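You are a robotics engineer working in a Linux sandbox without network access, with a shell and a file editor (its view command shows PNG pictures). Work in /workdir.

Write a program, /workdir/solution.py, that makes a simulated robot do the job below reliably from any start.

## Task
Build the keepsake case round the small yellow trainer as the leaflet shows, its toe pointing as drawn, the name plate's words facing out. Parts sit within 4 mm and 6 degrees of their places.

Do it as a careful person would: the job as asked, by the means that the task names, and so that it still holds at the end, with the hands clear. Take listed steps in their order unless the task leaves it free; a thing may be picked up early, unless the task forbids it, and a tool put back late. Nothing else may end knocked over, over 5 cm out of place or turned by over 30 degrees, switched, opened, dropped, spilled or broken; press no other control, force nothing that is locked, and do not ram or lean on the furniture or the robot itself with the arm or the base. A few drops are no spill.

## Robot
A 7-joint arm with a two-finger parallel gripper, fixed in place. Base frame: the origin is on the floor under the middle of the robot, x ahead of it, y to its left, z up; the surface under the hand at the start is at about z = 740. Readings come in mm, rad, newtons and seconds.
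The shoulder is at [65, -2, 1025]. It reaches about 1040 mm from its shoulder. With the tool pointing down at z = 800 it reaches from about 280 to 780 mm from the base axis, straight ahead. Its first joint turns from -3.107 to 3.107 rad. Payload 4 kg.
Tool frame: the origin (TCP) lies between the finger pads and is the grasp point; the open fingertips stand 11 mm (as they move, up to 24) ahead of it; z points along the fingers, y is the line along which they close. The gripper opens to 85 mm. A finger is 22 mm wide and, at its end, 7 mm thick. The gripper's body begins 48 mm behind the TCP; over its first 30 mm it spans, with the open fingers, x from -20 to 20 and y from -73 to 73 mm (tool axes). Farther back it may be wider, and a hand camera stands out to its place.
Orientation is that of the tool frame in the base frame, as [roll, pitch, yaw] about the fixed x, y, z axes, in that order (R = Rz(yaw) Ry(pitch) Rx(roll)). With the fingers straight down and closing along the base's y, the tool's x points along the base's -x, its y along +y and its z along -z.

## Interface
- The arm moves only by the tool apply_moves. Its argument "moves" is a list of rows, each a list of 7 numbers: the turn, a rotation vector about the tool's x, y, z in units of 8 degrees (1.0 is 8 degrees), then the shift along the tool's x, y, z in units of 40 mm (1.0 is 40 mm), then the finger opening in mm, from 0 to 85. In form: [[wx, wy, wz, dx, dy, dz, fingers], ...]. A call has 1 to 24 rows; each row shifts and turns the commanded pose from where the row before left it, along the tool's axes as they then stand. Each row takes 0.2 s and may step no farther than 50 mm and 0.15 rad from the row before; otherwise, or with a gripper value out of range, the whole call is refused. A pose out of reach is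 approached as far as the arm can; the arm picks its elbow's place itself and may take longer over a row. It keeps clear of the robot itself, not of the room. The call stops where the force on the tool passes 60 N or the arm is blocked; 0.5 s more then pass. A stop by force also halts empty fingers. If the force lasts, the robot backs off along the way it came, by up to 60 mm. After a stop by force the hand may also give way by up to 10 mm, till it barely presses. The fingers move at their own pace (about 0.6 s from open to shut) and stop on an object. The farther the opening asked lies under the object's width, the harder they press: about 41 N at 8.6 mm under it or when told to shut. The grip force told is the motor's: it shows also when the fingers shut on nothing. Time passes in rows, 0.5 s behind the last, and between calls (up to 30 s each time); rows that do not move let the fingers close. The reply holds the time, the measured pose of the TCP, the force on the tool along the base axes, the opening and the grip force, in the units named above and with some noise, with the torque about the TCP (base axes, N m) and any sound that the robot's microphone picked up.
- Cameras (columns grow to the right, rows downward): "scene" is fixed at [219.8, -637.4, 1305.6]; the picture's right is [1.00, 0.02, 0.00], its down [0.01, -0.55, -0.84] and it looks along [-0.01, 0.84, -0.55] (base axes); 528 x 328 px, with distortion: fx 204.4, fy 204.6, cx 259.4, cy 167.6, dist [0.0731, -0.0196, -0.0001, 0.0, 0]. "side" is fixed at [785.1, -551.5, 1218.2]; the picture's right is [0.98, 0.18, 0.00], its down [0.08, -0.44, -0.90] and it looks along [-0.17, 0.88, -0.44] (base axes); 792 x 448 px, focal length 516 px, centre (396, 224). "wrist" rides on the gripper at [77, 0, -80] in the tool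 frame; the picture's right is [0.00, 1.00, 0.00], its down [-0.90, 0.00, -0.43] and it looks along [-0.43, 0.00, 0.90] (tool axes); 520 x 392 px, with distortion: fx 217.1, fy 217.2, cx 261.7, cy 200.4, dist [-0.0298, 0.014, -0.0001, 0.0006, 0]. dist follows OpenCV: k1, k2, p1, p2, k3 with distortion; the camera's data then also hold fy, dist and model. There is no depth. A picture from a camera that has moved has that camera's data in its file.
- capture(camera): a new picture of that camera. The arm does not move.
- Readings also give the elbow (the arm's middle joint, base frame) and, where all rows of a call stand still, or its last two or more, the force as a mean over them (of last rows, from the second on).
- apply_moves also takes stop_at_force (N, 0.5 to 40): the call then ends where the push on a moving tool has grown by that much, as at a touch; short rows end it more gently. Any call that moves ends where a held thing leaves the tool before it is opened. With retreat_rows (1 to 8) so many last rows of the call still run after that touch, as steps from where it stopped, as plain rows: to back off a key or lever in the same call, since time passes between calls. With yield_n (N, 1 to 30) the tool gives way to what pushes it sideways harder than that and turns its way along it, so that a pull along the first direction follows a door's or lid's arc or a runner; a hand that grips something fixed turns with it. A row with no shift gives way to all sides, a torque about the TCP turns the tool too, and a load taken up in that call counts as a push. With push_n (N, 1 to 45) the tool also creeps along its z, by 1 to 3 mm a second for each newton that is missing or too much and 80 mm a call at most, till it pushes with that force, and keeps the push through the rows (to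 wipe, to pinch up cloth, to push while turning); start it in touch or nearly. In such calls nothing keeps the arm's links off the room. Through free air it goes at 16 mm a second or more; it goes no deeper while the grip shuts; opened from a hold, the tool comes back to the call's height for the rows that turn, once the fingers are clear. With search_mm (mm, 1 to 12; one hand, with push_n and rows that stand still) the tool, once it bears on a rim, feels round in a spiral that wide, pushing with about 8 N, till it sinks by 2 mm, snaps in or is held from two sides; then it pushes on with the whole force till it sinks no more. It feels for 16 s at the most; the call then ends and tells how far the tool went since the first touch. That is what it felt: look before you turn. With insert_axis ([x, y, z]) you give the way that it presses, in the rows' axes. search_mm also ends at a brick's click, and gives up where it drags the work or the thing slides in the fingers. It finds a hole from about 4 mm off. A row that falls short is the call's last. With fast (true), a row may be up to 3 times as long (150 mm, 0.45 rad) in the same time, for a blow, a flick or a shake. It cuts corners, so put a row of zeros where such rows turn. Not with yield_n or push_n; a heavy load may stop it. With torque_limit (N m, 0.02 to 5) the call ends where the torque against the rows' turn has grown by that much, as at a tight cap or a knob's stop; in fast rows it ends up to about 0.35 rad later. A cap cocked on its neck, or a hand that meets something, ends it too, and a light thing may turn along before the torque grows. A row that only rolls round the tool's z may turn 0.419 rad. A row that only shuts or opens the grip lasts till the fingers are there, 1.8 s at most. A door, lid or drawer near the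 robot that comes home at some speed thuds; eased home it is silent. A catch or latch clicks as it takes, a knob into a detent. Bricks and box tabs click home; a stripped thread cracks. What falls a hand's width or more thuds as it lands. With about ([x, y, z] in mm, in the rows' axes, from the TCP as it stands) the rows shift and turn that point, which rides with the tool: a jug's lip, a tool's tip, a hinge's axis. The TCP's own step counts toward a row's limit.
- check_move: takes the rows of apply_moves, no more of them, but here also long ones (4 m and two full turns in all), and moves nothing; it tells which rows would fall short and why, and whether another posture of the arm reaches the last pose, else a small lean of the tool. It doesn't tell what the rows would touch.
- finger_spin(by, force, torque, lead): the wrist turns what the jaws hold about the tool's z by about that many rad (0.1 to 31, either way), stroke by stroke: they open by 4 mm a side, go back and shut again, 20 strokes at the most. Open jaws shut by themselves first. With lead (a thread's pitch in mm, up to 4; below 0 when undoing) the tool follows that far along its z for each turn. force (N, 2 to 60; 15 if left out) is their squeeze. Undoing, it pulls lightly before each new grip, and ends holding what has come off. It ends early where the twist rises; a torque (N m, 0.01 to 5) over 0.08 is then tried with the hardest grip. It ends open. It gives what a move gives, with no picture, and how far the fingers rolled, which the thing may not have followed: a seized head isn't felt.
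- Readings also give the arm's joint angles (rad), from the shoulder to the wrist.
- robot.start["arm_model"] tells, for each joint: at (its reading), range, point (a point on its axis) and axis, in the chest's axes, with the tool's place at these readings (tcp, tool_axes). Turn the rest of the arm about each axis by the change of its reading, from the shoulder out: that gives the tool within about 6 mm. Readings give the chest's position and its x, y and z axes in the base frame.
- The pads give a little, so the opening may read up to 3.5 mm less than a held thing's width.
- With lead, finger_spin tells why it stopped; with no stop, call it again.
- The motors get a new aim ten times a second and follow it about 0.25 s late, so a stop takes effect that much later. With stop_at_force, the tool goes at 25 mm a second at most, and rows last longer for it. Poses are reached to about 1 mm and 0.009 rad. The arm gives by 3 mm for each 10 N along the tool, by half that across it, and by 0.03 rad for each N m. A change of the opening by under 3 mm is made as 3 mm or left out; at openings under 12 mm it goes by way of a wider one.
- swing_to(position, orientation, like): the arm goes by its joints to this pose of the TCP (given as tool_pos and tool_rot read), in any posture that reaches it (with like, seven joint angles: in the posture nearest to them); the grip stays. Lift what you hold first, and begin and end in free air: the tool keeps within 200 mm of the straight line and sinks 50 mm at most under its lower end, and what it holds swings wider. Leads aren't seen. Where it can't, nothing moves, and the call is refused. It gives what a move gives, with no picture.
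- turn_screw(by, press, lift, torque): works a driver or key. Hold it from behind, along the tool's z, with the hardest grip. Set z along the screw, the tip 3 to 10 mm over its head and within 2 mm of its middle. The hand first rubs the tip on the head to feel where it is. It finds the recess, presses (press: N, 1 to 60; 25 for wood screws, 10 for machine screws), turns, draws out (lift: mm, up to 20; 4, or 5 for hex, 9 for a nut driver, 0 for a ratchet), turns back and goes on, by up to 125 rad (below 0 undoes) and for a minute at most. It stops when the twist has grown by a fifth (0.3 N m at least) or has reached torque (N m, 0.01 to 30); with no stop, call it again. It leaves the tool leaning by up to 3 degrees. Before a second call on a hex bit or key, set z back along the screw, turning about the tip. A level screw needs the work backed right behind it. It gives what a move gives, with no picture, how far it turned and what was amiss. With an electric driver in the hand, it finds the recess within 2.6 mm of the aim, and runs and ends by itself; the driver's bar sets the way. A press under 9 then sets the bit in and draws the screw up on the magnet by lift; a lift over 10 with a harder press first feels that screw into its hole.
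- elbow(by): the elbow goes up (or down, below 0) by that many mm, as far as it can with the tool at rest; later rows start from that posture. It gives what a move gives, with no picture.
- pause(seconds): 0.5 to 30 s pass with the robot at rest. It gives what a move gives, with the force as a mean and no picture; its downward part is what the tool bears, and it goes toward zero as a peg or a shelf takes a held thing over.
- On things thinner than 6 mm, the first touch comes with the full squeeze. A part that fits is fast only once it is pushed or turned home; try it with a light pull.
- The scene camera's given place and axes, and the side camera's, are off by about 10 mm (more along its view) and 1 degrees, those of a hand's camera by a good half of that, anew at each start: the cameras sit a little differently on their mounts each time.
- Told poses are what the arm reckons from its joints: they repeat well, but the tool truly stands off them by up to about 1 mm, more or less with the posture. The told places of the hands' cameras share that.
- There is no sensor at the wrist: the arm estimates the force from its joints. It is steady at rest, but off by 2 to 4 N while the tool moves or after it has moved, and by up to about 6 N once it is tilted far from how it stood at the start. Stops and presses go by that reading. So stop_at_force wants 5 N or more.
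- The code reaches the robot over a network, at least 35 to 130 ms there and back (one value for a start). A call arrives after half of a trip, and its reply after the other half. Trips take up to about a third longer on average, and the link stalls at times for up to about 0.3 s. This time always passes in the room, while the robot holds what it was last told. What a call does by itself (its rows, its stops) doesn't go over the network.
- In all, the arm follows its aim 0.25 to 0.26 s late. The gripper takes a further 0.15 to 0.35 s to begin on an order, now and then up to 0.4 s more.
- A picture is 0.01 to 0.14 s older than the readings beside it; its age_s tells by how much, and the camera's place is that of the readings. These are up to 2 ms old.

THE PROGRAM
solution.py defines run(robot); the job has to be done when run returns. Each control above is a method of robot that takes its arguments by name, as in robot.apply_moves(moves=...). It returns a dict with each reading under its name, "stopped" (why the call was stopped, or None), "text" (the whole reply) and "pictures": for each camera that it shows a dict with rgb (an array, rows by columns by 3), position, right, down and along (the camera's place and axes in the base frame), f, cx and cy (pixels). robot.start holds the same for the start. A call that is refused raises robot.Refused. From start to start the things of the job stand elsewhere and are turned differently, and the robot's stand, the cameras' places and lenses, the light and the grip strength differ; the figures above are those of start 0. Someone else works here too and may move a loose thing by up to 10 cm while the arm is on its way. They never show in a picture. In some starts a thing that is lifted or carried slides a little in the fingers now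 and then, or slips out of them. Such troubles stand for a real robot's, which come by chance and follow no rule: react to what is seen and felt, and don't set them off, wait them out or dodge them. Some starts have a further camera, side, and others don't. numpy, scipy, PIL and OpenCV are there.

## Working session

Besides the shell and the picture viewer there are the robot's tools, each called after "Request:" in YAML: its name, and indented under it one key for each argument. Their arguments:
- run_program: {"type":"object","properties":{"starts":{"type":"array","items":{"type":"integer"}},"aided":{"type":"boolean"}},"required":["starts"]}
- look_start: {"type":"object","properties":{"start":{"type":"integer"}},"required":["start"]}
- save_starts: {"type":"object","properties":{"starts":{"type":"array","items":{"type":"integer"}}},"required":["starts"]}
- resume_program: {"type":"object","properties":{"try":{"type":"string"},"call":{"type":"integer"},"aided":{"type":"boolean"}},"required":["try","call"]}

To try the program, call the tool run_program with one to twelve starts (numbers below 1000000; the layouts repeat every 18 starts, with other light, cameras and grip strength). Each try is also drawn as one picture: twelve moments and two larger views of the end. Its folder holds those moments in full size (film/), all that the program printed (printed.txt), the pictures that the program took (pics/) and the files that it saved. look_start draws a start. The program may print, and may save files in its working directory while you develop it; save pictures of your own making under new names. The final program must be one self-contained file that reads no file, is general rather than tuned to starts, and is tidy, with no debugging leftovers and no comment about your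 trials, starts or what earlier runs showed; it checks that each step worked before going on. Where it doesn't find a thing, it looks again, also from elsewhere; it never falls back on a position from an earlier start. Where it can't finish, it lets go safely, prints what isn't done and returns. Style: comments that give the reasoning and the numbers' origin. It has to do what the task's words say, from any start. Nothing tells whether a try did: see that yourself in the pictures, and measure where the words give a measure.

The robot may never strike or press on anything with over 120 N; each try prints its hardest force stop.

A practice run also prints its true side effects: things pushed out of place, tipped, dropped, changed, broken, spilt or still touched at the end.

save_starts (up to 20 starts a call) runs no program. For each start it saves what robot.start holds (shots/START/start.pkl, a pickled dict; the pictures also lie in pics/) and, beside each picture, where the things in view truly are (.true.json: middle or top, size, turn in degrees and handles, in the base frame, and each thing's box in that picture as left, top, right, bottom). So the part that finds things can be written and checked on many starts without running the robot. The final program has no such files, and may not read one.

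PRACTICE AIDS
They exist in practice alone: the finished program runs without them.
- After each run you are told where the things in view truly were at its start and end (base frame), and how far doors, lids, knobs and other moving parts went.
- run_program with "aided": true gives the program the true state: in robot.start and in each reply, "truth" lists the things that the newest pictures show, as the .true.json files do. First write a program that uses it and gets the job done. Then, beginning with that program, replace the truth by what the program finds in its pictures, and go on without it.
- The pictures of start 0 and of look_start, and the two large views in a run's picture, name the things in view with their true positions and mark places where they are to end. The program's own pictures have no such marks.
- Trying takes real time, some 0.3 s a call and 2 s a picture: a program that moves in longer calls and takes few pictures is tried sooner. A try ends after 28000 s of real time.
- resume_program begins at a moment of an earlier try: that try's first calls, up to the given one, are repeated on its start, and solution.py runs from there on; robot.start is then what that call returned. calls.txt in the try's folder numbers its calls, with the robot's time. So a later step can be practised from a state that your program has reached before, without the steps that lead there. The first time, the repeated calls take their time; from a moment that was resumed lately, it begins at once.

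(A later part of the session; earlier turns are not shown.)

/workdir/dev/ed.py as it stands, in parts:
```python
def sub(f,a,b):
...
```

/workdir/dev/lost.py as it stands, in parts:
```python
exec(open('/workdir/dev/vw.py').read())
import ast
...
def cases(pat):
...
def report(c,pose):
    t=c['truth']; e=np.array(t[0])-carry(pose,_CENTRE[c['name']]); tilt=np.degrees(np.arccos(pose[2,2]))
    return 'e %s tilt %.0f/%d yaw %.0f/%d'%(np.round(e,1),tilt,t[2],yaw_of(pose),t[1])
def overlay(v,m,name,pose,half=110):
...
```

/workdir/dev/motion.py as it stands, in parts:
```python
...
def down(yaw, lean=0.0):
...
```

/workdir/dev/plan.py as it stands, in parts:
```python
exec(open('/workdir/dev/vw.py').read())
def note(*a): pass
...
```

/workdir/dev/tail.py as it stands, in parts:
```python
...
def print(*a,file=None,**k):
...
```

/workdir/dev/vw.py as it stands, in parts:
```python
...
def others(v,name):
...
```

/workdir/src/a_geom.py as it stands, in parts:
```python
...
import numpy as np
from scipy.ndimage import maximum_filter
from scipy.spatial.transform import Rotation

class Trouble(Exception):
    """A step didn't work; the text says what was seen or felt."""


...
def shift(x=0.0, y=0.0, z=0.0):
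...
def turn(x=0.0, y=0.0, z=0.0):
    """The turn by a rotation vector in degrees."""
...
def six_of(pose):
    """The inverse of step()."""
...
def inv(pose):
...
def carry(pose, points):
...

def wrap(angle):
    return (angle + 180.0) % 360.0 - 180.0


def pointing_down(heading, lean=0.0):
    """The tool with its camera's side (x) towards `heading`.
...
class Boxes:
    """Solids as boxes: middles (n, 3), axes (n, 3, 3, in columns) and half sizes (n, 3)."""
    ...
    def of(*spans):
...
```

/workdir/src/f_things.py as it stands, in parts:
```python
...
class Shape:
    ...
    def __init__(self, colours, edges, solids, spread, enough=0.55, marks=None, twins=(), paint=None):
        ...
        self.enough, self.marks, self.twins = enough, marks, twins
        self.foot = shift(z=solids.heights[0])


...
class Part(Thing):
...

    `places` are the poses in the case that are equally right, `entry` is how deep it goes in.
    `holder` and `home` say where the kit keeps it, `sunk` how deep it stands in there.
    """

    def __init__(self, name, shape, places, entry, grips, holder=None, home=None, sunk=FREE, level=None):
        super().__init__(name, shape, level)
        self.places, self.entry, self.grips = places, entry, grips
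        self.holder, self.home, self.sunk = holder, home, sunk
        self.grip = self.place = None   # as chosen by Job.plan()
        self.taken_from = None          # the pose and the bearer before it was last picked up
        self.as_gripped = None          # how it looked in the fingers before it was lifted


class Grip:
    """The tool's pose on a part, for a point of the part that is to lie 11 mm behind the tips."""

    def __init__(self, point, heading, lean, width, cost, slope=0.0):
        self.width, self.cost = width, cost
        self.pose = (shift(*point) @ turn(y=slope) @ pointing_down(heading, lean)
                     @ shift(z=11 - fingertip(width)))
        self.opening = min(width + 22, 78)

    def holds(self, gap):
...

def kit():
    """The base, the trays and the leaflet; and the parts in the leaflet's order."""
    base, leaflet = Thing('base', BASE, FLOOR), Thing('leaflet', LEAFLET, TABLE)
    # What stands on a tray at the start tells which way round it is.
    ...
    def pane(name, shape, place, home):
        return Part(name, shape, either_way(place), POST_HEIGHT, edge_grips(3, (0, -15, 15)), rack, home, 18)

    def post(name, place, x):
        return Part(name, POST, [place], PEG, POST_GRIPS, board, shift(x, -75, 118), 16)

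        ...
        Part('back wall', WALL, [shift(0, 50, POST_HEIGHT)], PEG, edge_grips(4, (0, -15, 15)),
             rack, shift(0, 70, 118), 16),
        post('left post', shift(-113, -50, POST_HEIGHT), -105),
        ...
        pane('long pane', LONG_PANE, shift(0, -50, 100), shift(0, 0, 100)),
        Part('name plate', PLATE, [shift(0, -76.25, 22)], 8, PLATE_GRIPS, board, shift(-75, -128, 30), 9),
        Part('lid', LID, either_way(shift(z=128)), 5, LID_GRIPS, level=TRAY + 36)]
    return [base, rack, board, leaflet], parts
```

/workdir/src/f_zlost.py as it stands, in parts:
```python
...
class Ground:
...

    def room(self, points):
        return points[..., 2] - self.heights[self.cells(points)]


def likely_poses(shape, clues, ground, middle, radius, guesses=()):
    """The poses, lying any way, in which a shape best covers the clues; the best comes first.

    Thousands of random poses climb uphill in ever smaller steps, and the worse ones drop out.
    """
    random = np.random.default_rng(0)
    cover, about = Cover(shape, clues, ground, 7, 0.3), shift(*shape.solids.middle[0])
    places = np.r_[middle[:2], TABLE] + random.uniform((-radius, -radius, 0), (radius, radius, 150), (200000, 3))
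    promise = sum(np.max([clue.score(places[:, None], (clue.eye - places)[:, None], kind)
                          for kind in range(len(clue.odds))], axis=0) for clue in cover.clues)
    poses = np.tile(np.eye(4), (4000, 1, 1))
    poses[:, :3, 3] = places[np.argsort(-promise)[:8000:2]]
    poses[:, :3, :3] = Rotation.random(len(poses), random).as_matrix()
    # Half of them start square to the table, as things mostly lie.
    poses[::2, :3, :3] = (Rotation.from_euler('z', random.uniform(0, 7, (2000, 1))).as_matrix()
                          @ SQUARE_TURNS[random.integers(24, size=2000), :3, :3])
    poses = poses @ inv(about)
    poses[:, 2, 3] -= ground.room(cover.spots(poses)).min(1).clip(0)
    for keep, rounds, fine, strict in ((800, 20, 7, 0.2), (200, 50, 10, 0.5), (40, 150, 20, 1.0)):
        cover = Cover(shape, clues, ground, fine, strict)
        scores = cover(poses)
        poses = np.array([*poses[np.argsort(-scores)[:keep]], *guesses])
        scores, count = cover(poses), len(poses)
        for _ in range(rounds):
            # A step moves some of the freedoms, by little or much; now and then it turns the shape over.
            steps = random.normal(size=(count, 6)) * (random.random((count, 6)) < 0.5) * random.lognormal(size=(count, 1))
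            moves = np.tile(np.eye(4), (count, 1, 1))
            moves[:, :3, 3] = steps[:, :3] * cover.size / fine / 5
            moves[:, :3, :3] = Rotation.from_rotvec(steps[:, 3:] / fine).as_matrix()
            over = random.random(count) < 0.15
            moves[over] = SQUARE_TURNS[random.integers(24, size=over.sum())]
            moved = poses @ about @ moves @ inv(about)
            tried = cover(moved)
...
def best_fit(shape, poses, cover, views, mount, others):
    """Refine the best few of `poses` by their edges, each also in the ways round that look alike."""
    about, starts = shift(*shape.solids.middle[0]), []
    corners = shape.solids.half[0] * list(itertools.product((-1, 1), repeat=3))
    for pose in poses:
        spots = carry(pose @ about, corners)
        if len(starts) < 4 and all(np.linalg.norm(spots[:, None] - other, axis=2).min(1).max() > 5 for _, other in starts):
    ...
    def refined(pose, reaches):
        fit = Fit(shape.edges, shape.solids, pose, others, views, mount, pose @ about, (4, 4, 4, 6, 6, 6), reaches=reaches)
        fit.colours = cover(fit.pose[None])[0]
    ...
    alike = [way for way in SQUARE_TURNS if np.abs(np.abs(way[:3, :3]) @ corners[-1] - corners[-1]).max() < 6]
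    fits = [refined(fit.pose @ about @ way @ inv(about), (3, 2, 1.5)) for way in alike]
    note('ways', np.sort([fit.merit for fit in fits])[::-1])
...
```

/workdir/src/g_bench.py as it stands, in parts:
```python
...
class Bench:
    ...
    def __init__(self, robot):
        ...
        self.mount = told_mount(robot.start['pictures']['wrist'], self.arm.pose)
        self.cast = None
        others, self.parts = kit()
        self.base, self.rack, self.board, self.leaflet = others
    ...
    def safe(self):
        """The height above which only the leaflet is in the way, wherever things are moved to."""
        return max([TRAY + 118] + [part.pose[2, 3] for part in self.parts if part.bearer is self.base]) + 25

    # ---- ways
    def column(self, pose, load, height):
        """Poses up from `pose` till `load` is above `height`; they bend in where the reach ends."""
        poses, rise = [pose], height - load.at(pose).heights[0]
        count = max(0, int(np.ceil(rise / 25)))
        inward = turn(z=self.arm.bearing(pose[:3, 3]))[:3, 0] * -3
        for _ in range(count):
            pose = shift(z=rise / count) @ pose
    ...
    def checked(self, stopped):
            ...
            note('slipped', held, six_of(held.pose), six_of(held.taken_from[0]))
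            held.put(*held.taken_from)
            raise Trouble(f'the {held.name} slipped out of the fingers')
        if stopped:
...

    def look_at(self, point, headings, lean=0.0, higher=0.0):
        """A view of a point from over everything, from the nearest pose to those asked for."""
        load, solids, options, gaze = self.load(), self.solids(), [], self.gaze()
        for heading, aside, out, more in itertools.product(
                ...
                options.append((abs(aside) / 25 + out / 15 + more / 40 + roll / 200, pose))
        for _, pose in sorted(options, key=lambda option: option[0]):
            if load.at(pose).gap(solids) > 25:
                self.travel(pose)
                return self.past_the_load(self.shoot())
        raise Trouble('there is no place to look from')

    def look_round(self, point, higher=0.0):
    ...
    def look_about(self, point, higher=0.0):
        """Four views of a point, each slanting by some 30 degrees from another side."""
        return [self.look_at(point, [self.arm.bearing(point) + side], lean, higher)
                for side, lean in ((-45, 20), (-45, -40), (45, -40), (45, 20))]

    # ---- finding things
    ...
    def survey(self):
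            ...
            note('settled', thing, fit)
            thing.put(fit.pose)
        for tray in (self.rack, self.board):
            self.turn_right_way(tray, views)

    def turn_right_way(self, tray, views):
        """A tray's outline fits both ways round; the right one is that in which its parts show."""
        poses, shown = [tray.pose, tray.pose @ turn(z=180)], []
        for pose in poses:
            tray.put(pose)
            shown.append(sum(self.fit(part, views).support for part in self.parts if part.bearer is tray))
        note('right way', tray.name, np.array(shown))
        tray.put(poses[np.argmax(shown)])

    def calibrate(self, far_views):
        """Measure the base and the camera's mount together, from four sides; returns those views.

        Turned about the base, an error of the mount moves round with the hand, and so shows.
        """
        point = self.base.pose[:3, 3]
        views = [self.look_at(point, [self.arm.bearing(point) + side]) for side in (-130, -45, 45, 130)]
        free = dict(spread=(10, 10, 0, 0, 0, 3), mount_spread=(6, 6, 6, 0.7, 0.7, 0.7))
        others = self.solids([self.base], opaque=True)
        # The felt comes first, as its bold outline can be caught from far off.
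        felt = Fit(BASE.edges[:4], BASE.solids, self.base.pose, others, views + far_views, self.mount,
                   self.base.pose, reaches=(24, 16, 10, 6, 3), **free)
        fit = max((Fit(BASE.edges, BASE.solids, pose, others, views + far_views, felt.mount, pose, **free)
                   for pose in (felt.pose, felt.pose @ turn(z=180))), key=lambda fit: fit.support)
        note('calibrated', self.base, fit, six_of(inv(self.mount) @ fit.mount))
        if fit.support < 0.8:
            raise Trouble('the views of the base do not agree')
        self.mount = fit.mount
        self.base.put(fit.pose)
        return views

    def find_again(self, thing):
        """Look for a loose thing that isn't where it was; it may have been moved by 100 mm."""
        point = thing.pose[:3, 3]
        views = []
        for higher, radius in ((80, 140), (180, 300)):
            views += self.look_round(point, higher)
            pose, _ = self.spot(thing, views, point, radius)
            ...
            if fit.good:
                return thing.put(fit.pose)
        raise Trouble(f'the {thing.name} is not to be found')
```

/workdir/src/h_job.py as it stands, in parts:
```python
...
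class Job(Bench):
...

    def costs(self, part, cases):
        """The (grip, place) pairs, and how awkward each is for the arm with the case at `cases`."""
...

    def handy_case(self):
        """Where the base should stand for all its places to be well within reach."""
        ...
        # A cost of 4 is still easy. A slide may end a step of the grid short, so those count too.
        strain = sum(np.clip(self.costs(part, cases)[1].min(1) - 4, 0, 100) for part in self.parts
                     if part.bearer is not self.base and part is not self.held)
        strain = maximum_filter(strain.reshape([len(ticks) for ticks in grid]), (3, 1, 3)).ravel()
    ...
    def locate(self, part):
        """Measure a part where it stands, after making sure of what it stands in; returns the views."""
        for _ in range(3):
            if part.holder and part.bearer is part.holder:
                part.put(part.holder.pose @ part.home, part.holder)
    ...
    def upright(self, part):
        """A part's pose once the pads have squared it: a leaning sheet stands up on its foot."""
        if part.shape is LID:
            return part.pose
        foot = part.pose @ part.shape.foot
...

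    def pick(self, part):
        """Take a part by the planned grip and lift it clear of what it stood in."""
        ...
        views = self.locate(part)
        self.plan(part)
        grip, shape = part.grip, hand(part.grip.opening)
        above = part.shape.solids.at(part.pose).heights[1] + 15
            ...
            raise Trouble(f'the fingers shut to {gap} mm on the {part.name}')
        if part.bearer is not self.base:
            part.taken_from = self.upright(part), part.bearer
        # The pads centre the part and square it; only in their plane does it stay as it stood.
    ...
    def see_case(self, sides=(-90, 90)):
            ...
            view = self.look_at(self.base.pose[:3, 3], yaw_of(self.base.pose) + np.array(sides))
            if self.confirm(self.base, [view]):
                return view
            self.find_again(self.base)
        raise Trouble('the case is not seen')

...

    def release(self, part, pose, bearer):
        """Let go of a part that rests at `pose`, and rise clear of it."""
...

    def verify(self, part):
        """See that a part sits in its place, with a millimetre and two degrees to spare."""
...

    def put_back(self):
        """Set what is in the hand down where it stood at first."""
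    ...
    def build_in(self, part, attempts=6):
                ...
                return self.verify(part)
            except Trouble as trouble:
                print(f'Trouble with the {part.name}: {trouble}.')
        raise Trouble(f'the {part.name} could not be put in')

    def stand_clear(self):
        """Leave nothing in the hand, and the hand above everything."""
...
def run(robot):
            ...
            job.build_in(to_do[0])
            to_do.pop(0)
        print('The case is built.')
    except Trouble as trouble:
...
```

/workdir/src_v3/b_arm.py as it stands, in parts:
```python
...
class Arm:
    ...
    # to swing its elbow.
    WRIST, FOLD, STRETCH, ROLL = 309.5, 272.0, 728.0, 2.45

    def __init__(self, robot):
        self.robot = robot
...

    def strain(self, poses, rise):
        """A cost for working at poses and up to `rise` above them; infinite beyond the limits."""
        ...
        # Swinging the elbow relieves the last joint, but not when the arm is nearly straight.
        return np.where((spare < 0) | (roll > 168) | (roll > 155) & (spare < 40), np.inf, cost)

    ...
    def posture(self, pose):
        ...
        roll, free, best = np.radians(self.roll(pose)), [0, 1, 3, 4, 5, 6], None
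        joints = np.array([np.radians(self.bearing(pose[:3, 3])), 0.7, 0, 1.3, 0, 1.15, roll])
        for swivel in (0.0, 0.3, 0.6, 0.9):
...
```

```bash
cd /workdir && cp -r src src_v4 && cat dev/ed.py && cat > /tmp/e1.py <<'E'
import sys; sys.path.insert(0,'/workdir/dev')
from ed import sub
B='/workdir/src/b_arm.py'; F='/workdir/src/f_things.py'; L='/workdir/src/f_zlost.py'; G='/workdir/src/g_bench.py'; A='/workdir/src/a_geom.py'
sub(A,'from scipy.ndimage import maximum_filter','from scipy.ndimage import maximum_filter, minimum_filter')
sub(A,'''def wrap(angle):''','''def tilt_of(pose):
    return np.degrees(np.arccos(np.clip(pose[2, 2], -1, 1)))


def wrap(angle):''')
sub(B,'''    WRIST, FOLD, STRETCH, ROLL = 309.5, 272.0, 728.0, 2.45
''','''    WRIST, FOLD, STRETCH, ROLL = 309.5, 272.0, 728.0, 2.45
    UPPER_ARM, FOREARM = 420.8, 314.3
''')
sub(B,'''    def strain(self, poses, rise):''','''    def bend(self, poses):
        """The angle between the forearm and the tool with the elbow upright; the joint ends at 117."""
        wrist = self.wrist(poses)
        distance, level = np.linalg.norm(wrist, axis=-1), np.linalg.norm(wrist[..., :2], axis=-1)
        cosine = (distance ** 2 + self.FOREARM ** 2 - self.UPPER_ARM ** 2) / (2 * distance * self.FOREARM)
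        slope = np.arctan2(wrist[..., 2], level) - np.arccos(np.clip(cosine, -1, 1))
        outward = (wrist[..., :2] * poses[..., :2, 2]).sum(-1) / level
        return np.degrees(np.arccos(np.clip(np.cos(slope) * outward + np.sin(slope) * poses[..., 2, 2], -1, 1)))

    def strain(self, poses, rise):''')
sub(B,'''        return np.where((spare < 0) | (roll > 168) | (roll > 155) & (spare < 40), np.inf, cost)''',
'''        beyond = (spare < 0) | (roll > 168) | (roll > 155) & (spare < 40)
        return np.where(beyond | (self.bend(shift(z=rise + 100) @ poses) > 112), np.inf, cost)''')
sub(B,'''        joints = np.array([np.radians(self.bearing(pose[:3, 3])), 0.7, 0, 1.3, 0, 1.15, roll])''',
'''        joints = np.array([np.radians(self.bearing(self.wrist(pose) + self.shoulder)), 0.7, 0, 1.3, 0, 1.15, roll])''')

sub(F,'''        self.foot = shift(z=solids.heights[0])
''','''        self.foot, self.middle = shift(z=solids.heights[0]), shift(*solids.middle[0])

    def turned(self, pose, way):
        """A pose turned about the shape's middle."""
        return pose @ self.middle @ way @ inv(self.middle)
''')
sub(F,'''    `holder` and `home` say where the kit keeps it, `sunk` how deep it stands in there.
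    """

    def __init__(self, name, shape, places, entry, grips, holder=None, home=None, sunk=FREE, level=None):
        super().__init__(name, shape, level)
        self.places, self.entry, self.grips = places, entry, grips
''','''    `holder` and `home` say where the kit keeps it, `sunk` how deep it stands in there.
    `grips` are for when it stands, `holds` as for odd_grips().
    """

    def __init__(self, name, shape, places, entry, grips, holds=(), holder=None, home=None, sunk=FREE, level=None):
        super().__init__(name, shape, level)
        self.places, self.entry, self.grips, self.holds = places, entry, grips, holds
''')
sub(F,'''        self.as_gripped = None          # how it looked in the fingers before it was lifted
''','''        self.as_gripped = None          # how it looked in the fingers before it was lifted
        self.lost_at = None             # where it was last known to be, till it is seen again
        self.astray = False             # whether it may lie any way
''')
sub(F,'''    """The tool's pose on a part, for a point of the part that is to lie 11 mm behind the tips."""

    def __init__(self, point, heading, lean, width, cost, slope=0.0):
        self.width, self.cost = width, cost
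        self.pose = (shift(*point) @ turn(y=slope) @ pointing_down(heading, lean)
                     @ shift(z=11 - fingertip(width)))
        self.opening = min(width + 22, 78)
''','''    """The tool's pose on a part, for a point of the part that is to lie `depth` behind the tips."""

    def __init__(self, point, heading, lean, width, cost, slope=0.0, depth=11.0, play=22.0):
        self.width, self.cost = width, cost
        self.pose = (shift(*point) @ turn(y=slope) @ pointing_down(heading, lean)
                     @ shift(z=depth - fingertip(width)))
        self.opening = min(width + play, 78)
''')
sub(F,'''

def kit():''','''

def odd_grips(part):
    """Grips from all sides on a fallen part, the cheaper the more of the pads is on it.

    Its holds are (point, heading, width, how far the fingertips may go past the point crosswise).
    """
    pad = np.array(list(itertools.product(np.arange(-10.75, 11, 0.5), [0], np.arange(-19.75, 0, 0.5))))
    solids, grips = part.shape.solids, []
    for (point, heading, width, beyond), lean in itertools.product(part.holds, range(-180, 180, 10)):
        along, across = np.abs(turn(z=lean)[:2, 0])
        depth = np.clip((beyond - 11 * along) / max(across, 1e-6), -40, 11)
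        grip = Grip(point, heading, lean, width, abs(point[0]) / 40, depth=depth, play=14)
        area = min(solids.contain(carry(grip.pose, pad + (0, side * (width / 2 - 0.2), fingertip(width)))).sum()
                   for side in (-1, 1)) / 4
        if area > 10 and hand(grip.opening).at(grip.pose).gap(solids) > 1:
            grip.cost += 2 * np.log2(440 / area)
            grips.append(grip)
    return grips


def face_holds(xs, zs):
    return [((x, 0, z), heading, 3, 99) for x in xs for z in zs for heading in (0, 180)]


# The fingertips stop 2 mm short of what a post lies on, and just short of the wall's board. For
# the thin plate they go down till they touch.
POST_HOLDS = [((0, 0, z), heading, 18, beyond)
              for z in (-22, -50, -80) for heading in (0, 90, 180, 270) for beyond in (99, 7, 3)]
WALL_HOLDS = ([((x, 0, z), heading, 4, 99) for x in (-50, 0, 50) for z in (-22, -82) for heading in (0, 180)]
              + [((x, 0, z), heading, 18, -2.5 if heading % 180 else 99)
                 for x in (-113, 113) for z in (-22, -55) for heading in (0, 90, 180, 270)])
PLATE_HOLDS = ([((0, 0, z), heading, 60, beyond) for z in (-10, -15, -20) for heading in (90, 270) for beyond in (99, 2.5)]
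               + face_holds((-24, 0, 24), (-3, -15, -27)))


def kit():''')
sub(F,'''        return Part(name, shape, either_way(place), POST_HEIGHT, edge_grips(3, (0, -15, 15)), rack, home, 18)
''','''        holds = face_holds(np.linspace(-1, 1, 5) * (shape.solids.half[0, 0] - 12), (-12, -50, -88))
        return Part(name, shape, either_way(place), POST_HEIGHT, edge_grips(3, (0, -15, 15)), holds, rack, home, 18)
''')
sub(F,'PEG, POST_GRIPS, board,','PEG, POST_GRIPS, POST_HOLDS, board,')
sub(F,'''             rack, shift(0, 70, 118), 16),''','''             WALL_HOLDS, rack, shift(0, 70, 118), 16),''')
sub(F,"8, PLATE_GRIPS, board, shift(-75, -128, 30), 9),","8, PLATE_GRIPS,\n             PLATE_HOLDS, board, shift(-75, -128, 30), 9),")

sub(L,'''    def room(self, points):
        return points[..., 2] - self.heights[self.cells(points)]
''','''    def room(self, points):
        return points[..., 2] - self.heights[self.cells(points)]

    def snapped(self, shape, pose):
        """What lies within 3 mm of flat on level ground lies exactly so; the pictures tell that less well."""
        up = pose[2, :3]
        square = pose[:3, np.abs(up).argmax()] * np.sign(up[np.abs(up).argmax()])
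        middle = shift(*(pose @ shape.middle)[:3, 3])
        flat = middle @ turn(*np.degrees(np.cross(square, (0, 0, 1)))) @ inv(middle) @ pose
        points = skin(shape.solids, 8)[0]
        spots = carry(flat, points)
        room = self.room(spots[spots[:, 2] < spots[:, 2].min() + 0.3])
        flat = shift(z=-room.min()) @ flat
        return flat if np.ptp(room) < 0.5 and np.abs(carry(flat, points) - carry(pose, points)).max() < 3 else pose

    def level_spots(self, shape, way):
        """Poses, turned by `way` and any yaw, in which a shape rests on the table or a tray with room round it."""
        # The table's edges aren't known, but between the things that stand on it there is table.
        firm = cv2.fillConvexPoly(np.zeros(self.heights.shape, np.uint8), cv2.convexHull(
            np.argwhere(self.heights.T > TABLE).astype(np.int32)), 1) > 0
        firm = minimum_filter(firm, 9) & (maximum_filter(self.heights, 9) == minimum_filter(self.heights, 9))
        start = shape.turned(inv(shape.middle), way)
        start = shift(z=-shape.solids.at(start).heights[0]) @ start
        points = carry(start, skin(shape.solids, 12)[0])
        grid = self.corner + 2 * len(firm) * np.array(list(itertools.product(np.arange(0.2, 0.8, 0.025), repeat=2)))
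        poses = np.array([shift(*spot) @ turn(z=yaw) for spot in grid for yaw in range(0, 360, 30)])
        cells = self.cells(points @ poses[:, :3, :3].transpose(0, 2, 1) + poses[:, None, :3, 3])
        feet, heights = points[:, 2] < 0.3, self.heights[cells]
        poses[:, 2, 3] = level = heights[:, feet].min(1)
        good = (firm[cells][:, feet].all(1) & (level < TRAY + 1) & ((heights - points[:, 2]).max(1) < level + 0.5)
                & (maximum_filter(self.heights, 35)[cells].max(1) < level + 25))
        return poses[good] @ start
''')
sub(L,"cover, about = Cover(shape, clues, ground, 7, 0.3), shift(*shape.solids.middle[0])","cover = Cover(shape, clues, ground, 7, 0.3)")
sub(L,"poses = poses @ inv(about)","poses = poses @ inv(shape.middle)")
sub(L,"moved = poses @ about @ moves @ inv(about)","moved = shape.turned(poses, moves)")
sub(L,"    about, starts = shift(*shape.solids.middle[0]), []\n","    starts = []\n")
sub(L,"spots = carry(pose @ about, corners)","spots = carry(pose @ shape.middle, corners)")
sub(L,"mount, pose @ about, (4, 4, 4, 6, 6, 6), reaches=reaches)","mount, pose @ shape.middle,\n                  (4, 4, 4, 6, 6, 6), reaches=reaches)")
sub(L,"refined(fit.pose @ about @ way @ inv(about), (3, 2, 1.5))","refined(shape.turned(fit.pose, way), (3, 2, 1.5))")
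open(L,'a').write('''

def groove_depth(pose, views, mount, others):
    """How much darker the middle of a post's +x face is than its flanks; a groove makes about 1."""
    face, darkest = carry(pose, [[(9, y, z) for y in np.arange(-6.5, 7)] for z in range(-90, -14, 5)]), 0.3
    for view in views:
        eye = carry(inv(pose), view.eye(mount))
        shown = view.shows(face[:, 7], mount) & ~others.hide(view.eye(mount), face[:, 7])
        if eye[0] - 9 > max(0.6 * abs(eye[1]), 0.2 * abs(eye[2] + 50)) and shown.sum() > 4:
            profile = np.log(np.median(sample(view.image, view.pixels(face[shown], mount)).sum(2), axis=0) + 20)
            yield min(profile[:4].max(), profile[-4:].max()) - profile[4:-4].min()
''')
E
python3 /tmp/e1.py
```

```text
def sub(f,a,b):
    f='/workdir/src/'+f if not f.startswith('/') else f
    s=open(f).read(); assert s.count(a)==1,(f,a,s.count(a)); open(f,'w').write(s.replace(a,b))
```

```bash
cd /workdir && cat > /tmp/e2.py <<'E'
import sys; sys.path.insert(0,'/workdir/dev')
from ed import sub
F='/workdir/src/f_things.py'; L='/workdir/src/f_zlost.py'; G='/workdir/src/g_bench.py'; H='/workdir/src/h_job.py'
s=open(L).read(); s=s[:s.index('def groove_depth')]+'''def by_its_grooves(pose, views, mount, others):
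    """A post's pose, turned so that the two faces with dark middle stripes are its +x and +y."""
    ways, stripes = [pose @ turn(z=90 * k) for k in range(4)], []
    for way in ways:
        face, seen = carry(way, [[(9, y, z) for y in np.arange(-6.5, 7)] for z in range(-90, -14, 5)]), []
        for view in views:
            eye = carry(inv(way), view.eye(mount))
            shown = view.shows(face[:, 7], mount) & ~others.hide(view.eye(mount), face[:, 7])
            if eye[0] - 9 > max(0.6 * abs(eye[1]), 0.2 * abs(eye[2] + 50)) and shown.sum() > 4:
                light = np.log(np.median(sample(view.image, view.pixels(face[shown], mount)).sum(2), axis=0) + 20)
                seen.append(min(light[:4].max(), light[-4:].max()) - light[4:-4].min())
        stripes.append(max(seen, default=0.5))   # a groove makes about 1, a plain face 0
    note('grooves', np.array(stripes))
    return ways[np.argmax(stripes + np.roll(stripes, -1))]
'''
open(L,'w').write(s)
sub(F,'''        self.opening = min(width + play, 78)
''','''        self.opening = min(width + play, 78)
        self.out = np.array([0, 0, 1])   # the way by which the open hand comes off the part
''')
sub(F,'''            grip.cost += 2 * np.log2(440 / area)
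''','''            grip.cost, grip.out = grip.cost + 2 * np.log2(440 / area), -grip.pose[:3, 2]
''')

sub(G,'''        return max([TRAY + 118] + [part.pose[2, 3] for part in self.parts if part.bearer is self.base]) + 25
''','''        # A part that is lost may be standing on its end.
        return 25 + max([TRAY + 118] + [TABLE + 225 if part.lost_at is not None else part.shape.solids.at(part.pose).heights[1]
                                        for part in self.parts if part.local is not None and part is not self.held])
''')
sub(G,'''        """Poses up from `pose` till `load` is above `height`; they bend in where the reach ends."""''','''        """Poses up from `pose` till `load` is above `height`; they bend where the reach ends."""''')
sub(G,'''        inward = turn(z=self.arm.bearing(pose[:3, 3]))[:3, 0] * -3
''','''        wrist = self.arm.wrist(pose)
        inward = np.r_[wrist[:2], 0] / np.hypot(*wrist[:2]) * (-3 if np.linalg.norm(wrist) > 500 else 3)
''')
sub(G,'''            held.put(*held.taken_from)
''','''            held.lost_at, self.shaken = held.pose[:3, 3], True
            held.put(*held.taken_from)
''')
sub(G,'''        self.cast = None
''','''        self.cast, self.shaken = None, False   # the light's colour; whether something has just fallen
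''')
sub(G,'''    def look_at(self, point, headings, lean=0.0, higher=0.0):
        """A view of a point from over everything, from the nearest pose to those asked for."""
''','''    def viewpoint(self, point, headings, lean=0.0, higher=0.0):
        """The pose over everything, nearest to those asked for, from which a point is seen; if any."""
''')
sub(G,'''        for _, pose in sorted(options, key=lambda option: option[0]):
            if load.at(pose).gap(solids) > 25:
                self.travel(pose)
                return self.past_the_load(self.shoot())
        raise Trouble('there is no place to look from')
''','''        options.sort(key=lambda option: option[0])
        return next((pose for _, pose in options if load.at(pose).gap(solids) > 25), None)

    def look_from(self, pose):
        if pose is None:
            raise Trouble('there is no place to look from')
        self.travel(pose)
        return self.past_the_load(self.shoot())

    def look_at(self, point, headings, lean=0.0, higher=0.0):
        return self.look_from(self.viewpoint(point, headings, lean, higher))
''')
sub(G,'''        """Four views of a point, each slanting by some 30 degrees from another side."""
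        return [self.look_at(point, [self.arm.bearing(point) + side], lean, higher)
                for side, lean in ((-45, 20), (-45, -40), (45, -40), (45, 20))]
''','''        """Up to four views of a point, each slanting by some 30 degrees from another side."""
        poses = [self.viewpoint(point, [self.arm.bearing(point) + side], lean, higher)
                 for side, lean in ((-45, 20), (-45, -40), (45, -40), (45, 20))]
        return [self.look_from(pose) for pose in poses if pose is not None]
''')
sub(G,'''        """Look for a loose thing that isn't where it was; it may have been moved by 100 mm."""''',
'''        """Whether a loose thing that isn't where it was can be found; it may have been moved by 100 mm."""''')
sub(G,'''                return thing.put(fit.pose)
        raise Trouble(f'the {thing.name} is not to be found')
''','''                thing.put(fit.pose)
                return True
        return False

    def clues(self, part, views):
        """What the views show of a part's colours, beyond all else that is known."""
        known = [(self.TOP, 'table'), (Boxes.of((*FELT, 0, 1.3)).at(self.base.pose), 'felt')] + [
            (thing.shape.solids.at(thing.pose), 'mixed' if thing.shape in (TRAINER, LEAFLET) else thing.shape.colours)
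            for thing in self.things if thing is not part]
        return [Clues(view, self.mount, self.cast, known, part.shape.colours.split()) for view in views]

    def seek(self, part):
        """Find a part that has fallen, however it lies: by its colours from afar, then from close by."""
        shape, views = part.shape, []
        point = np.r_[(part.pose[:3, 3] if part.lost_at is None else part.lost_at)[:2], FLOOR]
        guesses = [part.pose] + [self.base.pose @ place for place in part.places]
        part.astray = True
        for radius, higher in ((280, 0), (450, 100)):
            part.lost_at = point
            views += self.look_about(point, higher)
            # What it fell on may have been pushed a little.
            for thing in self.things:
                if thing.level and thing is not part and thing is not self.leaflet:
                    fit = self.fit(thing, views)
                    note('review', thing, fit)
                    if fit.good and len(fit.hits) > 80:
                        thing.put(fit.pose, thing.bearer)
            ground, others = Ground(self.solids([part]), point), self.solids([part], opaque=True)
            clues = self.clues(part, views)
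            poses, _ = likely_poses(shape, clues, ground, point, radius, guesses)
            part.put(poses[0])
            part.lost_at, middle = None, (part.pose @ shape.middle)[:3, 3]
            near = self.look_about(middle)
            views += near
            poses, cover = likely_poses(shape, clues + self.clues(part, near), ground, middle, 60, [*poses[:3], *guesses])
            fit = best_fit(shape, poses, cover, views, self.mount, others)
            note('sought', part, fit, '%.2f' % fit.colours, fit.pose[2, :3])
            if fit.colours > 0.05 and fit.support >= shape.enough:
                break
        else:
            part.lost_at = point
            raise Stuck(f'the {part.name} is not to be found')
        pose = ground.snapped(shape, fit.pose)
        if shape is POST:
            pose = by_its_grooves(pose, views, self.mount, others)
        if shape.glass and tilt_of(pose) > 90:
            pose = shape.turned(pose, turn(x=180))
        part.put(pose, self.base if shape is LID and self.covers_case(pose) else None)
        return views

    def covers_case(self, pose):
        return pose[2, 3] > FLOOR + 100 and np.linalg.norm(pose[:2, 3] - self.base.pose[:2, 3]) < 130
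''')
sub('/workdir/src/a_geom.py','''class Trouble(Exception):
    """A step didn't work; the text says what was seen or felt."""
''','''class Stuck(Exception):
    """The job can't go on; the text says what was seen or felt."""


class Trouble(Stuck):
    """A step didn't work, but is worth another try."""
''')

s=open(H).read()
a=s.index('    def costs(self'); b=s.index('    def handy_case')
s=s[:a]+'''    def approach(self, part, grip, pose, height):
        """The open hand's poses from a grip on a part at `pose`, off the part and up to `height`."""
        way = [pose @ shift(*grip.out * back) @ grip.pose for back in (0, 15, 30, 45)[:1 + 3 * part.astray]]
        return way[:-1] + self.column(way[-1], hand(grip.opening), height)

    def strain(self, part, grips, poses, rise):
        """How awkward each grip is for the arm (last axis) with the part at each of `poses`."""
        tools = [np.array([shift(*grip.out * back) @ grip.pose for grip in grips]) for back in (0, 45)[:1 + part.astray]]
        return np.max([self.arm.strain(poses[..., None, :, :] @ tool, rise) for tool in tools], axis=0)

    def costs(self, part, grips, goals, entry):
        """What it costs to take a part by each grip (last axis) to each goal."""
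        taking = 0 if part is self.held else self.strain(part, grips, part.pose, self.LIFT)
        return [grip.cost for grip in grips] + self.strain(part, grips, goals, entry + self.HOVER) + taking

    def choose(self, part, grips, goals, entry, dislike=0.0):
        """Set the cheapest grip that leaves room round the hand at both ends; returns its goal's index."""
        solids, safe = self.solids([part]) + self.TOP, self.safe

        def room(boxes, poses):
            gaps = []
            for pose in poses:
                gaps.append(boxes.at(pose).gap(solids, 15))
                if gaps[-1] < 1.5:
                    return 0.0
            return min(gaps)

        rooms = {part.grip: 15.0} if part is self.held else {
            grip: room(hand(grip.opening), self.approach(part, grip, self.upright(part), safe))
            for grip, strain in zip(grips, self.strain(part, grips, part.pose, self.LIFT)) if strain < np.inf}
        grips, best, choice = [grip for grip in rooms if rooms[grip]], np.inf, None
        if not (grips and len(goals)):
            return None
        costs = (self.costs(part, grips, np.array(goals), entry).T + dislike).T
        least = costs + [12 / rooms[grip] for grip in grips]
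        for goal, k in zip(*np.unravel_index(np.argsort(least, axis=None), least.shape)):
            if least[goal, k] >= best:
                break
            grip = grips[k]
            boxes = hand(grip.opening) + fingers(grip.width)
            gap = room(boxes, self.column(goals[goal] @ grip.pose, boxes, safe))
            gap = gap and min(gap, rooms[grip], room(hand(grip.opening), self.approach(part, grip, goals[goal], safe)))
            if gap and costs[goal, k] + 12 / gap < best:
                best, choice, part.grip = costs[goal, k] + 12 / gap, goal, grip
        note('plan', part, round(float(best), 1), len(grips), len(goals), part.grip and six_of(part.grip.pose))
        return choice

    def plan(self, part):
        """Choose a grip and a place in the case."""
        choice = self.choose(part, part.grips, self.base.pose @ part.places, part.entry)
        part.place = None if choice is None else part.places[choice]
        return choice is not None

    def plan_rest(self, part, grips):
        """Choose a grip and where to set a part down for a new one; returns that pose and its depth.

        A part that has fallen is best stood upright. Where the arm can't turn it so far at once, a
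        sheet is stood on its end, and a post or the wall laid down.
        """
        shape, entry = part.shape, part.sunk
        if not (part.astray and part.holder):
            rests = [(part.taken_from[0], 0)]
        elif shape in (POST, WALL):
            ground, entry = Ground(self.solids([part]), self.base.pose[:3, 3]), FREE
            rests = [(pose, 15 * abs(angle) / 90 + np.linalg.norm(pose[:2, 3] - part.pose[:2, 3]) / 400)
                     for angle in (0, 90, -90) for pose in ground.level_spots(shape, turn(x=angle))
                     if 430 < np.linalg.norm(pose[:2, 3]) < 700]
        else:
            home = part.holder.pose @ part.home
            poses = [shape.turned(home, turn(y=angle, z=0) @ turn(z=yaw)) for angle in (0, 90, 180, 270) for yaw in (0, 180)]
            rests = [(shift(z=TRAY - shape.solids.at(pose).heights[0]) @ pose, 8 * (abs(pose[2, 2]) < 0.5))
                     for pose in poses if np.ptp(shape.solids.at(pose).heights) < 110 and (shape.glass or tilt_of(pose) < 135)]
        choice = self.choose(part, grips, [pose for pose, _ in rests], entry, np.array([cost for _, cost in rests]))
        if choice is None:
            raise Stuck(f'no grip on the {part.name} is both within reach and clear')
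        note('rest', part, six_of(rests[choice][0]), rests[choice][0][2, :3])
        return rests[choice][0], entry

'''+s[b:]
open(H,'w').write(s)
sub(H,'''        strain = sum(np.clip(self.costs(part, cases)[1].min(1) - 4, 0, 100) for part in self.parts
                     if part.bearer is not self.base and part is not self.held)''',
'''        strain = sum(np.clip(self.costs(part, part.grips, cases[:, None] @ part.places, part.entry).min((1, 2)) - 4, 0, 100)
                     for part in self.parts if part.bearer is not self.base and part is not self.held)''')
sub(H,'''        for _ in range(3):
            if part.holder and part.bearer is part.holder:''','''        for _ in range(0 if part.astray else 3):
            if part.holder and part.bearer is part.holder:''')
sub(H,'''                    return views
            self.find_again(part.bearer or part)
        raise Trouble(f'the {part.name} is not where the kit keeps it')
''','''                    part.lost_at = None
                    return views
                if part.lost_at is not None:
                    break
            if not self.find_again(part.bearer or part):
                break
        return self.seek(part)
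''')
sub(H,"        if part.shape is LID:\n            return part.pose","        if part.shape is LID or part.astray:\n            return part.pose")
s=open(H).read()
a=s.index('    def pick(self'); b=s.index("        if part.bearer is not self.base:\n            part.taken_from")
s=s[:a]+'''    def pick(self, part, views):
        """Take a part by the chosen grip and lift it clear of what it stood in."""
        arm, grip = self.arm, part.grip
        above = part.shape.solids.at(part.pose).heights[1] + 15
        arm.fingers(grip.opening)
        self.travel(self.approach(part, grip, self.upright(part), above)[-1])
        if not part.astray:
            # A last look, from close by: it may have been moved while the arm was on its way.
            view = self.shoot()
            fit = self.fit(part, views + [view], hunt=0)
            near = self.fit(part, [view], fit.pose, hunt=0)
            note('before the grip', part, fit, near)
            if not (fit.good and near.support > 0.8 * part.shape.enough):
                raise Trouble(f'the {part.name} is no longer where it was seen')
            part.put(fit.pose, part.bearer)
        way = self.approach(part, grip, self.upright(part), above)
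        stopped = arm.line(*way[::-1], speed=40, stop_at_force=8)
        # Next to a fallen part, the fingertips may well touch what it lies on.
        if not stopped or np.linalg.norm(arm.pose[:3, 3] - way[0][:3, 3]) < 3:
            arm.fingers(max(0, grip.width - 15))
            arm.rest_a_moment()
        gap = arm.gap
        if not grip.holds(gap):
            self.let_go(part, grip.opening)
            raise Trouble(f'the fingers stand {gap} mm apart at the {part.name}' + f' ({stopped})' * bool(stopped))
'''+s[b:]
open(H,'w').write(s)
sub(H,'''            if self.confirm(self.base, [view]):
                return view
            self.find_again(self.base)
''','''            if self.confirm(self.base, [view]):
                return view
            self.find_again(self.base)
''')
sub(H,'''            self.plan(part)
            self.travel(shift(z=part.entry''','''            if not self.plan(part):
                raise Trouble(f'the {part.name} does not reach its place in this grip')
            self.travel(shift(z=part.entry''')
s=open(H).read()
a=s.index('    def release(self'); b=s.index("    def verify(")
s=s[:a]+'''    def let_go(self, part, opening):
        """Open the fingers and rise clear of a part."""
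        self.arm.fingers(opening)
        clear = part.shape.solids.at(part.pose).heights[1] + 25
        self.checked(self.arm.line(*self.approach(part, part.grip, self.arm.aim @ inv(part.grip.pose), clear), speed=50))

    def release(self, part, pose, bearer):
        """Let go of a part that rests at `pose`."""
        part.put(pose, bearer)
        self.let_go(part, part.grip.width + 12)

'''+s[b:]
a=s.index('    def put_back(self'); b=s.index("    def stand_clear(")
s=s[:a]+'''    def set_down(self, part, pose, entry):
        """Set a held part down outside the case."""
        self.travel(shift(z=entry + self.SLIDE) @ pose @ inv(part.local))
        self.seat(part, pose, entry)
        self.release(part, pose, None if part.astray else part.holder)
        # A pane is the same both ways up, so one that stands in the rack is as the kit had it.
        if part.shape.glass and abs(pose[2, 2]) > 0.5:
            part.put(pose, part.holder)
            part.astray = False

    def put_back(self):
        self.set_down(self.held, *self.plan_rest(self.held, []))

    def take(self, part):
        """Get a part into the hand by a grip that will do for its place."""
        for _ in range(4):
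            if part.shape is LID and part.taken_from:   # in the hand, it will hide the case
                self.see_case()
            views = self.locate(part)
            if tilt_of(part.pose) < 40 and self.plan(part):
                return self.pick(part, views)
            if not part.astray or not part.holds:
                break
            rest = self.plan_rest(part, odd_grips(part))
            self.pick(part, views)
            self.set_down(part, *rest)
        raise Trouble(f'no grip on the {part.name} will do for its place')

    def build_in(self, part, attempts=7):
        """One step of the leaflet; after a trouble it goes on from whatever state things are in."""
        second_go = False
        for _ in range(attempts):
            try:
                # What has failed twice in one grip gets a new one.
                if self.held and (second_go or part.grip not in part.grips):
                    self.put_back()
                second_go = self.held is part
                if not second_go:
                    self.take(part)
                self.hover(part)
                # The camera sees a held pane edge-on, and the trainer squashed.
                if second_go and not part.shape.glass and part.shape is not TRAINER:
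                    self.follow_slide(part)
                self.seat(part, self.base.pose @ part.place, part.entry)
                if part.shape is WALL:
                    self.draw_case_near(part)
                part.astray = False
                self.release(part, self.base.pose @ part.place, self.base)
                return self.verify(part)
            except Trouble as trouble:
                print(f'Trouble with the {part.name}: {trouble}.')
        raise Stuck(f'the {part.name} could not be put in')

    def disturbed(self):
        """The parts that have to be put in again after a fall: only the trainer stands loose in the case."""
        trainer = next(part for part in self.parts if part.shape is TRAINER)
        shaken, self.shaken = self.shaken, False
        try:
            if shaken and trainer.bearer is self.base and self.parts[-1].bearer is not self.base:
                self.verify(trainer)
        except Trouble as trouble:
            print(f'After the fall, {trouble}.')
            return [trainer]
        return []

'''+s[b:]
s=s.replace("            to_do.pop(0)\n","            to_do[:1] = job.disturbed()\n").replace("    except Trouble as trouble:\n        print(f'Stopped","    except Stuck as trouble:\n        print(f'Stopped").replace("        except Trouble as trouble:\n            print(f'While clearing","        except Stuck as trouble:\n            print(f'While clearing")
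open(H,'w').write(s)
E
python3 /tmp/e2.py && cat dev/plan.py | tail -14 && cat > dev/resc.py <<'E'
exec(open('/workdir/dev/vw.py').read())
OUT=[]
def note(*a): OUT.append(a)
class Fake:
    def __init__(s,k): s.start=pickle.load(open(f'/workdir/shots/{k%18}/start.pkl','rb'))
def scene(k,T,name,pose):
    j=Job(Fake(k))
    for t in j.things:
        if t.name in T: t.put(T[t.name])
    part=next(p for p in j.parts if p.name==name); part.put(pose); part.astray=True
    part.put(Ground(j.solids([part]),pose[:3,3]).snapped(part.shape,pose))
    return j,part
def fallen(pat='.'):
    for n in ('018','020'):
        F=pickle.load(open('/tmp/F%s.pkl'%n,'rb')); P=pickle.load(open('/tmp/P%s.pkl'%n,'rb'))
        for (r,name),p in F.items():
            if re.search(pat,r+' '+name) and name!='trainer': yield r,name,*scene(int(r[9:]),P[r,name][2],name,p)
LIM=np.array([3.054,2.199,3.054,2.53,3.054,2.042,3.054])
def ik(j,pose):
    q=j.arm.posture(pose); e=np.abs(six_of(inv(pose)@j.arm.forward(q)[0])).max()
    return '%s%s'%(np.round(q[[3,4,5,6]],1),' BAD %.0f'%e if e>3 or (np.abs(q)>LIM).any() else '')
E
cat > /tmp/r.py <<'E'
exec(open('/workdir/dev/resc.py').read())
for r,name,j,part in fallen(sys.argv[1]):
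    t=time.time(); s='%s %-10s up %s '%(r[2:3]+' '+r[9:],name,np.round(part.pose[2,:3],1))
    if part.shape.glass and tilt_of(part.pose)>90: part.put(part.shape.turned(part.pose,turn(x=180)))
    if tilt_of(part.pose)<40 and j.plan(part): print(s,'normal',OUT[-1][2]); continue
    try:
        pose,e=j.plan_rest(part,odd_grips(part)); g=part.grip; a=part.pose@g.pose; b=pose@g.pose
        print(s,'cost',OUT[-2][2:5],'w',g.width,'el %.0f -> %.0f'%(np.degrees(np.arcsin(-a[2,2])),np.degrees(np.arcsin(-b[2,2]))),'tilt %.0f'%tilt_of(pose),ik(j,a),ik(j,b),'%.0fs'%(time.time()-t),flush=True)
    except Stuck: print(s,'STUCK',OUT[-1][2:5] if OUT and OUT[-1][1] is part else '',flush=True)
E
python3 /tmp/r.py . 2>&1 | tail -50
```

```text
    j.parts[3].put(T['shoe']); j.parts[8].put(T['lid']); return j
def state(run,k):
    """a Job as it was at view k"""
    n=int(run.split('start')[1]); V=views(run); v=V[k]; j=Job(Fake(n%18)); j.mount=v.d['mount']; a=j.arm
    a.reading=dict(a.reading,tool_pos=v.tool[:3,3],tool_rot=Rotation.from_matrix(v.tool[:3,:3]).as_euler('xyz'),finger_gap=v.d['gap']); a.reading['joint angles']=a.posture(v.tool); a.aim=v.tool
    T=v.d['things']
    for t in j.things:
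        if t.name in T: t.put(T[t.name])
    for p in j.parts:
        if v.d['held'] and v.d['held'][0]==p.name:
            p.put(p.pose,a); p.grip=min(p.grips,key=lambda g:np.abs(g.pose@p.local-np.eye(4)).sum())
        elif any(np.linalg.norm((j.base.pose@q-p.pose)[:3,3])<5 for q in p.places): p.put(p.pose,j.base)
        elif p.holder: p.put(p.pose,p.holder)
    j.cast=table_chroma(V[:4]); return j,V
8 1 right post up [0. 0. 1.]  normal 0.9
8 10 back wall  up [-0.  -1.  -0.2]  cost (8.7, 73, 10) w 18 el 79 -> 0 tilt 0 [ 0.9 -0.2  1.2 -1.1] [ 1.7 -0.4  1.1  2.4] 4s
8 10 name plate up [ 0.   1.  -0.1]  cost (15.8, 36, 6) w 60 el 66 -> 20 tilt 0 [ 1.4 -0.6  0.9 -1.1] [ 2.1 -1.9  1.3  3.3] BAD 0 1s
8 11 back wall  up [0. 0. 1.]  normal 0.9
8 11 right post up [ 0. -0.  1.]  normal 1.1
8 11 name plate up [-0. -1.  0.]  STUCK (inf, 17, 6)
8 13 back wall  up [-0.  -1.  -0.1]  STUCK 
8 13 left post  up [ 1.   0.  -0.1]  cost (3.4, 99, 410) w 18 el 83 -> 0 tilt 0 [1.4 0.1 0.9 0.9] [ 2.1 -2.1  1.8  3.5] BAD 0 2s
8 13 lid        up [0.1 0.1 1. ]  normal 2.0
8 20 back wall  up [0.  0.4 0.9]  cost (9.2, 23, 4) w 18 el 61 -> 70 tilt 0 [ 2.1 -1.2  0.3  0.9] [ 1.9 -0.3  0.3  0.5] 4s
8 20 right post up [1. 0. 0.]  STUCK (inf, 39, 318)
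8 20 name plate up [-0.  -0.5  0.8]  cost (15.7, 2, 6) w 60 el 73 -> 40 tilt 0 [ 1.4 -0.4  0.7  1.3] [ 1.9 -1.9  0.8  2.8] 1s
8 22 back wall  up [ 0.  -1.   0.1]  STUCK 
8 22 left post  up [-0.  0.  1.]  normal 1.0
8 5 back wall  up [ 0.4  0.9 -0. ]  cost (8.4, 37, 6) w 18 el 66 -> 0 tilt 0 [ 1.1 -0.5  1.2  0.3] [ 2.  -2.3  1.6  3.2] BAD 1 3s
8 5 left post  up [ 1.  -0.2  0.1]  cost (3.3, 38, 230) w 18 el 76 -> 10 tilt 0 [1.8 0.2 0.4 0.7] [ 1.7 -1.2  1.5 -0.3] 3s
8 5 lid        up [ 0.2 -0.2  0.9]  normal 3.9
8 6 back wall  up [ 0.4  0.6 -0.7]  STUCK (inf, 48, 6)
8 6 right post up [-1.  0.  0.]  STUCK 
8 6 name plate up [0.2 1.  0.2]  cost (11.8, 16, 6) w 60 el 69 -> 30 tilt 0 [ 1.8 -0.7  0.6 -0.9] [ 2.  -1.8  1.   3. ] 1s
0 1 right pane up [ 0.1 -1.   0.1]  STUCK 
0 1 name plate up [-0.  -1.  -0.1]  STUCK (inf, 9, 6)
0 10 left pane  up [-0.   0.9 -0.5]  STUCK 
0 10 right pane up [-0. -1.  0.]  STUCK 
0 10 long pane  up [0.  1.  0.3]  STUCK 
0 11 right pane up [0.2 1.  0.1]  STUCK 
0 11 long pane  up [ 0.  -0.2 -1. ]  STUCK 
0 11 name plate up [ 0.  1. -0.]  cost (14.5, 19, 6) w 60 el 70 -> 20 tilt 0 [ 2.  -0.6  0.6 -0.7] [ 2.2 -1.1  0.2  3.1] BAD 0 1s
0 13 left pane  up [ 0.   0.9 -0.3]  cost (8.4, 2, 8) w 3 el 20 -> 80 tilt 0 [ 1.8 -1.4  1.3  1.4] [ 1.6  0.2  0.7 -0.8] 1s
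0 13 right pane up [-0.   0.9 -0.5]  STUCK 
0 13 long pane  up [ 0.2  0.4 -0.9]  normal 1.5
0 13 name plate up [-0.  1. -0.]  STUCK 
0 20 left pane  up [-1. -0. -0.]  cost (11.3, 16, 8) w 3 el 80 -> 80 tilt 90 [ 1.5 -0.1  1.1 -0.7] [ 1.4 -0.   1.1 -0.1] 1s
0 20 right pane up [0.7 0.7 0. ]  STUCK 
0 20 long pane  up [0. 1. 0.]  STUCK 
/tmp/r.py:8: RuntimeWarning: invalid value encountered in arcsin
  print(s,'cost',OUT[-2][2:5],'w',g.width,'el %.0f -> %.0f'%(np.degrees(np.arcsin(-a[2,2])),np.degrees(np.arcsin(-b[2,2]))),'tilt %.0f'%tilt_of(pose),ik(j,a),ik(j,b),'%.0fs'%(time.time()-t),flush=True)
0 20 name plate up [-1.  0.  0.]  cost (10.2, 59, 6) w 3 el nan -> 90 tilt 90 [ 1.1 -0.   1.1 -0.6] [ 1.2 -0.   1.  -0.9] 1s
0 6 left pane  up [ 0.1 -1.  -0.2]  STUCK 
0 6 right pane up [-0.  1.  0.]  STUCK 
0 6 long pane  up [-0.   1.  -0.2]  STUCK 
```

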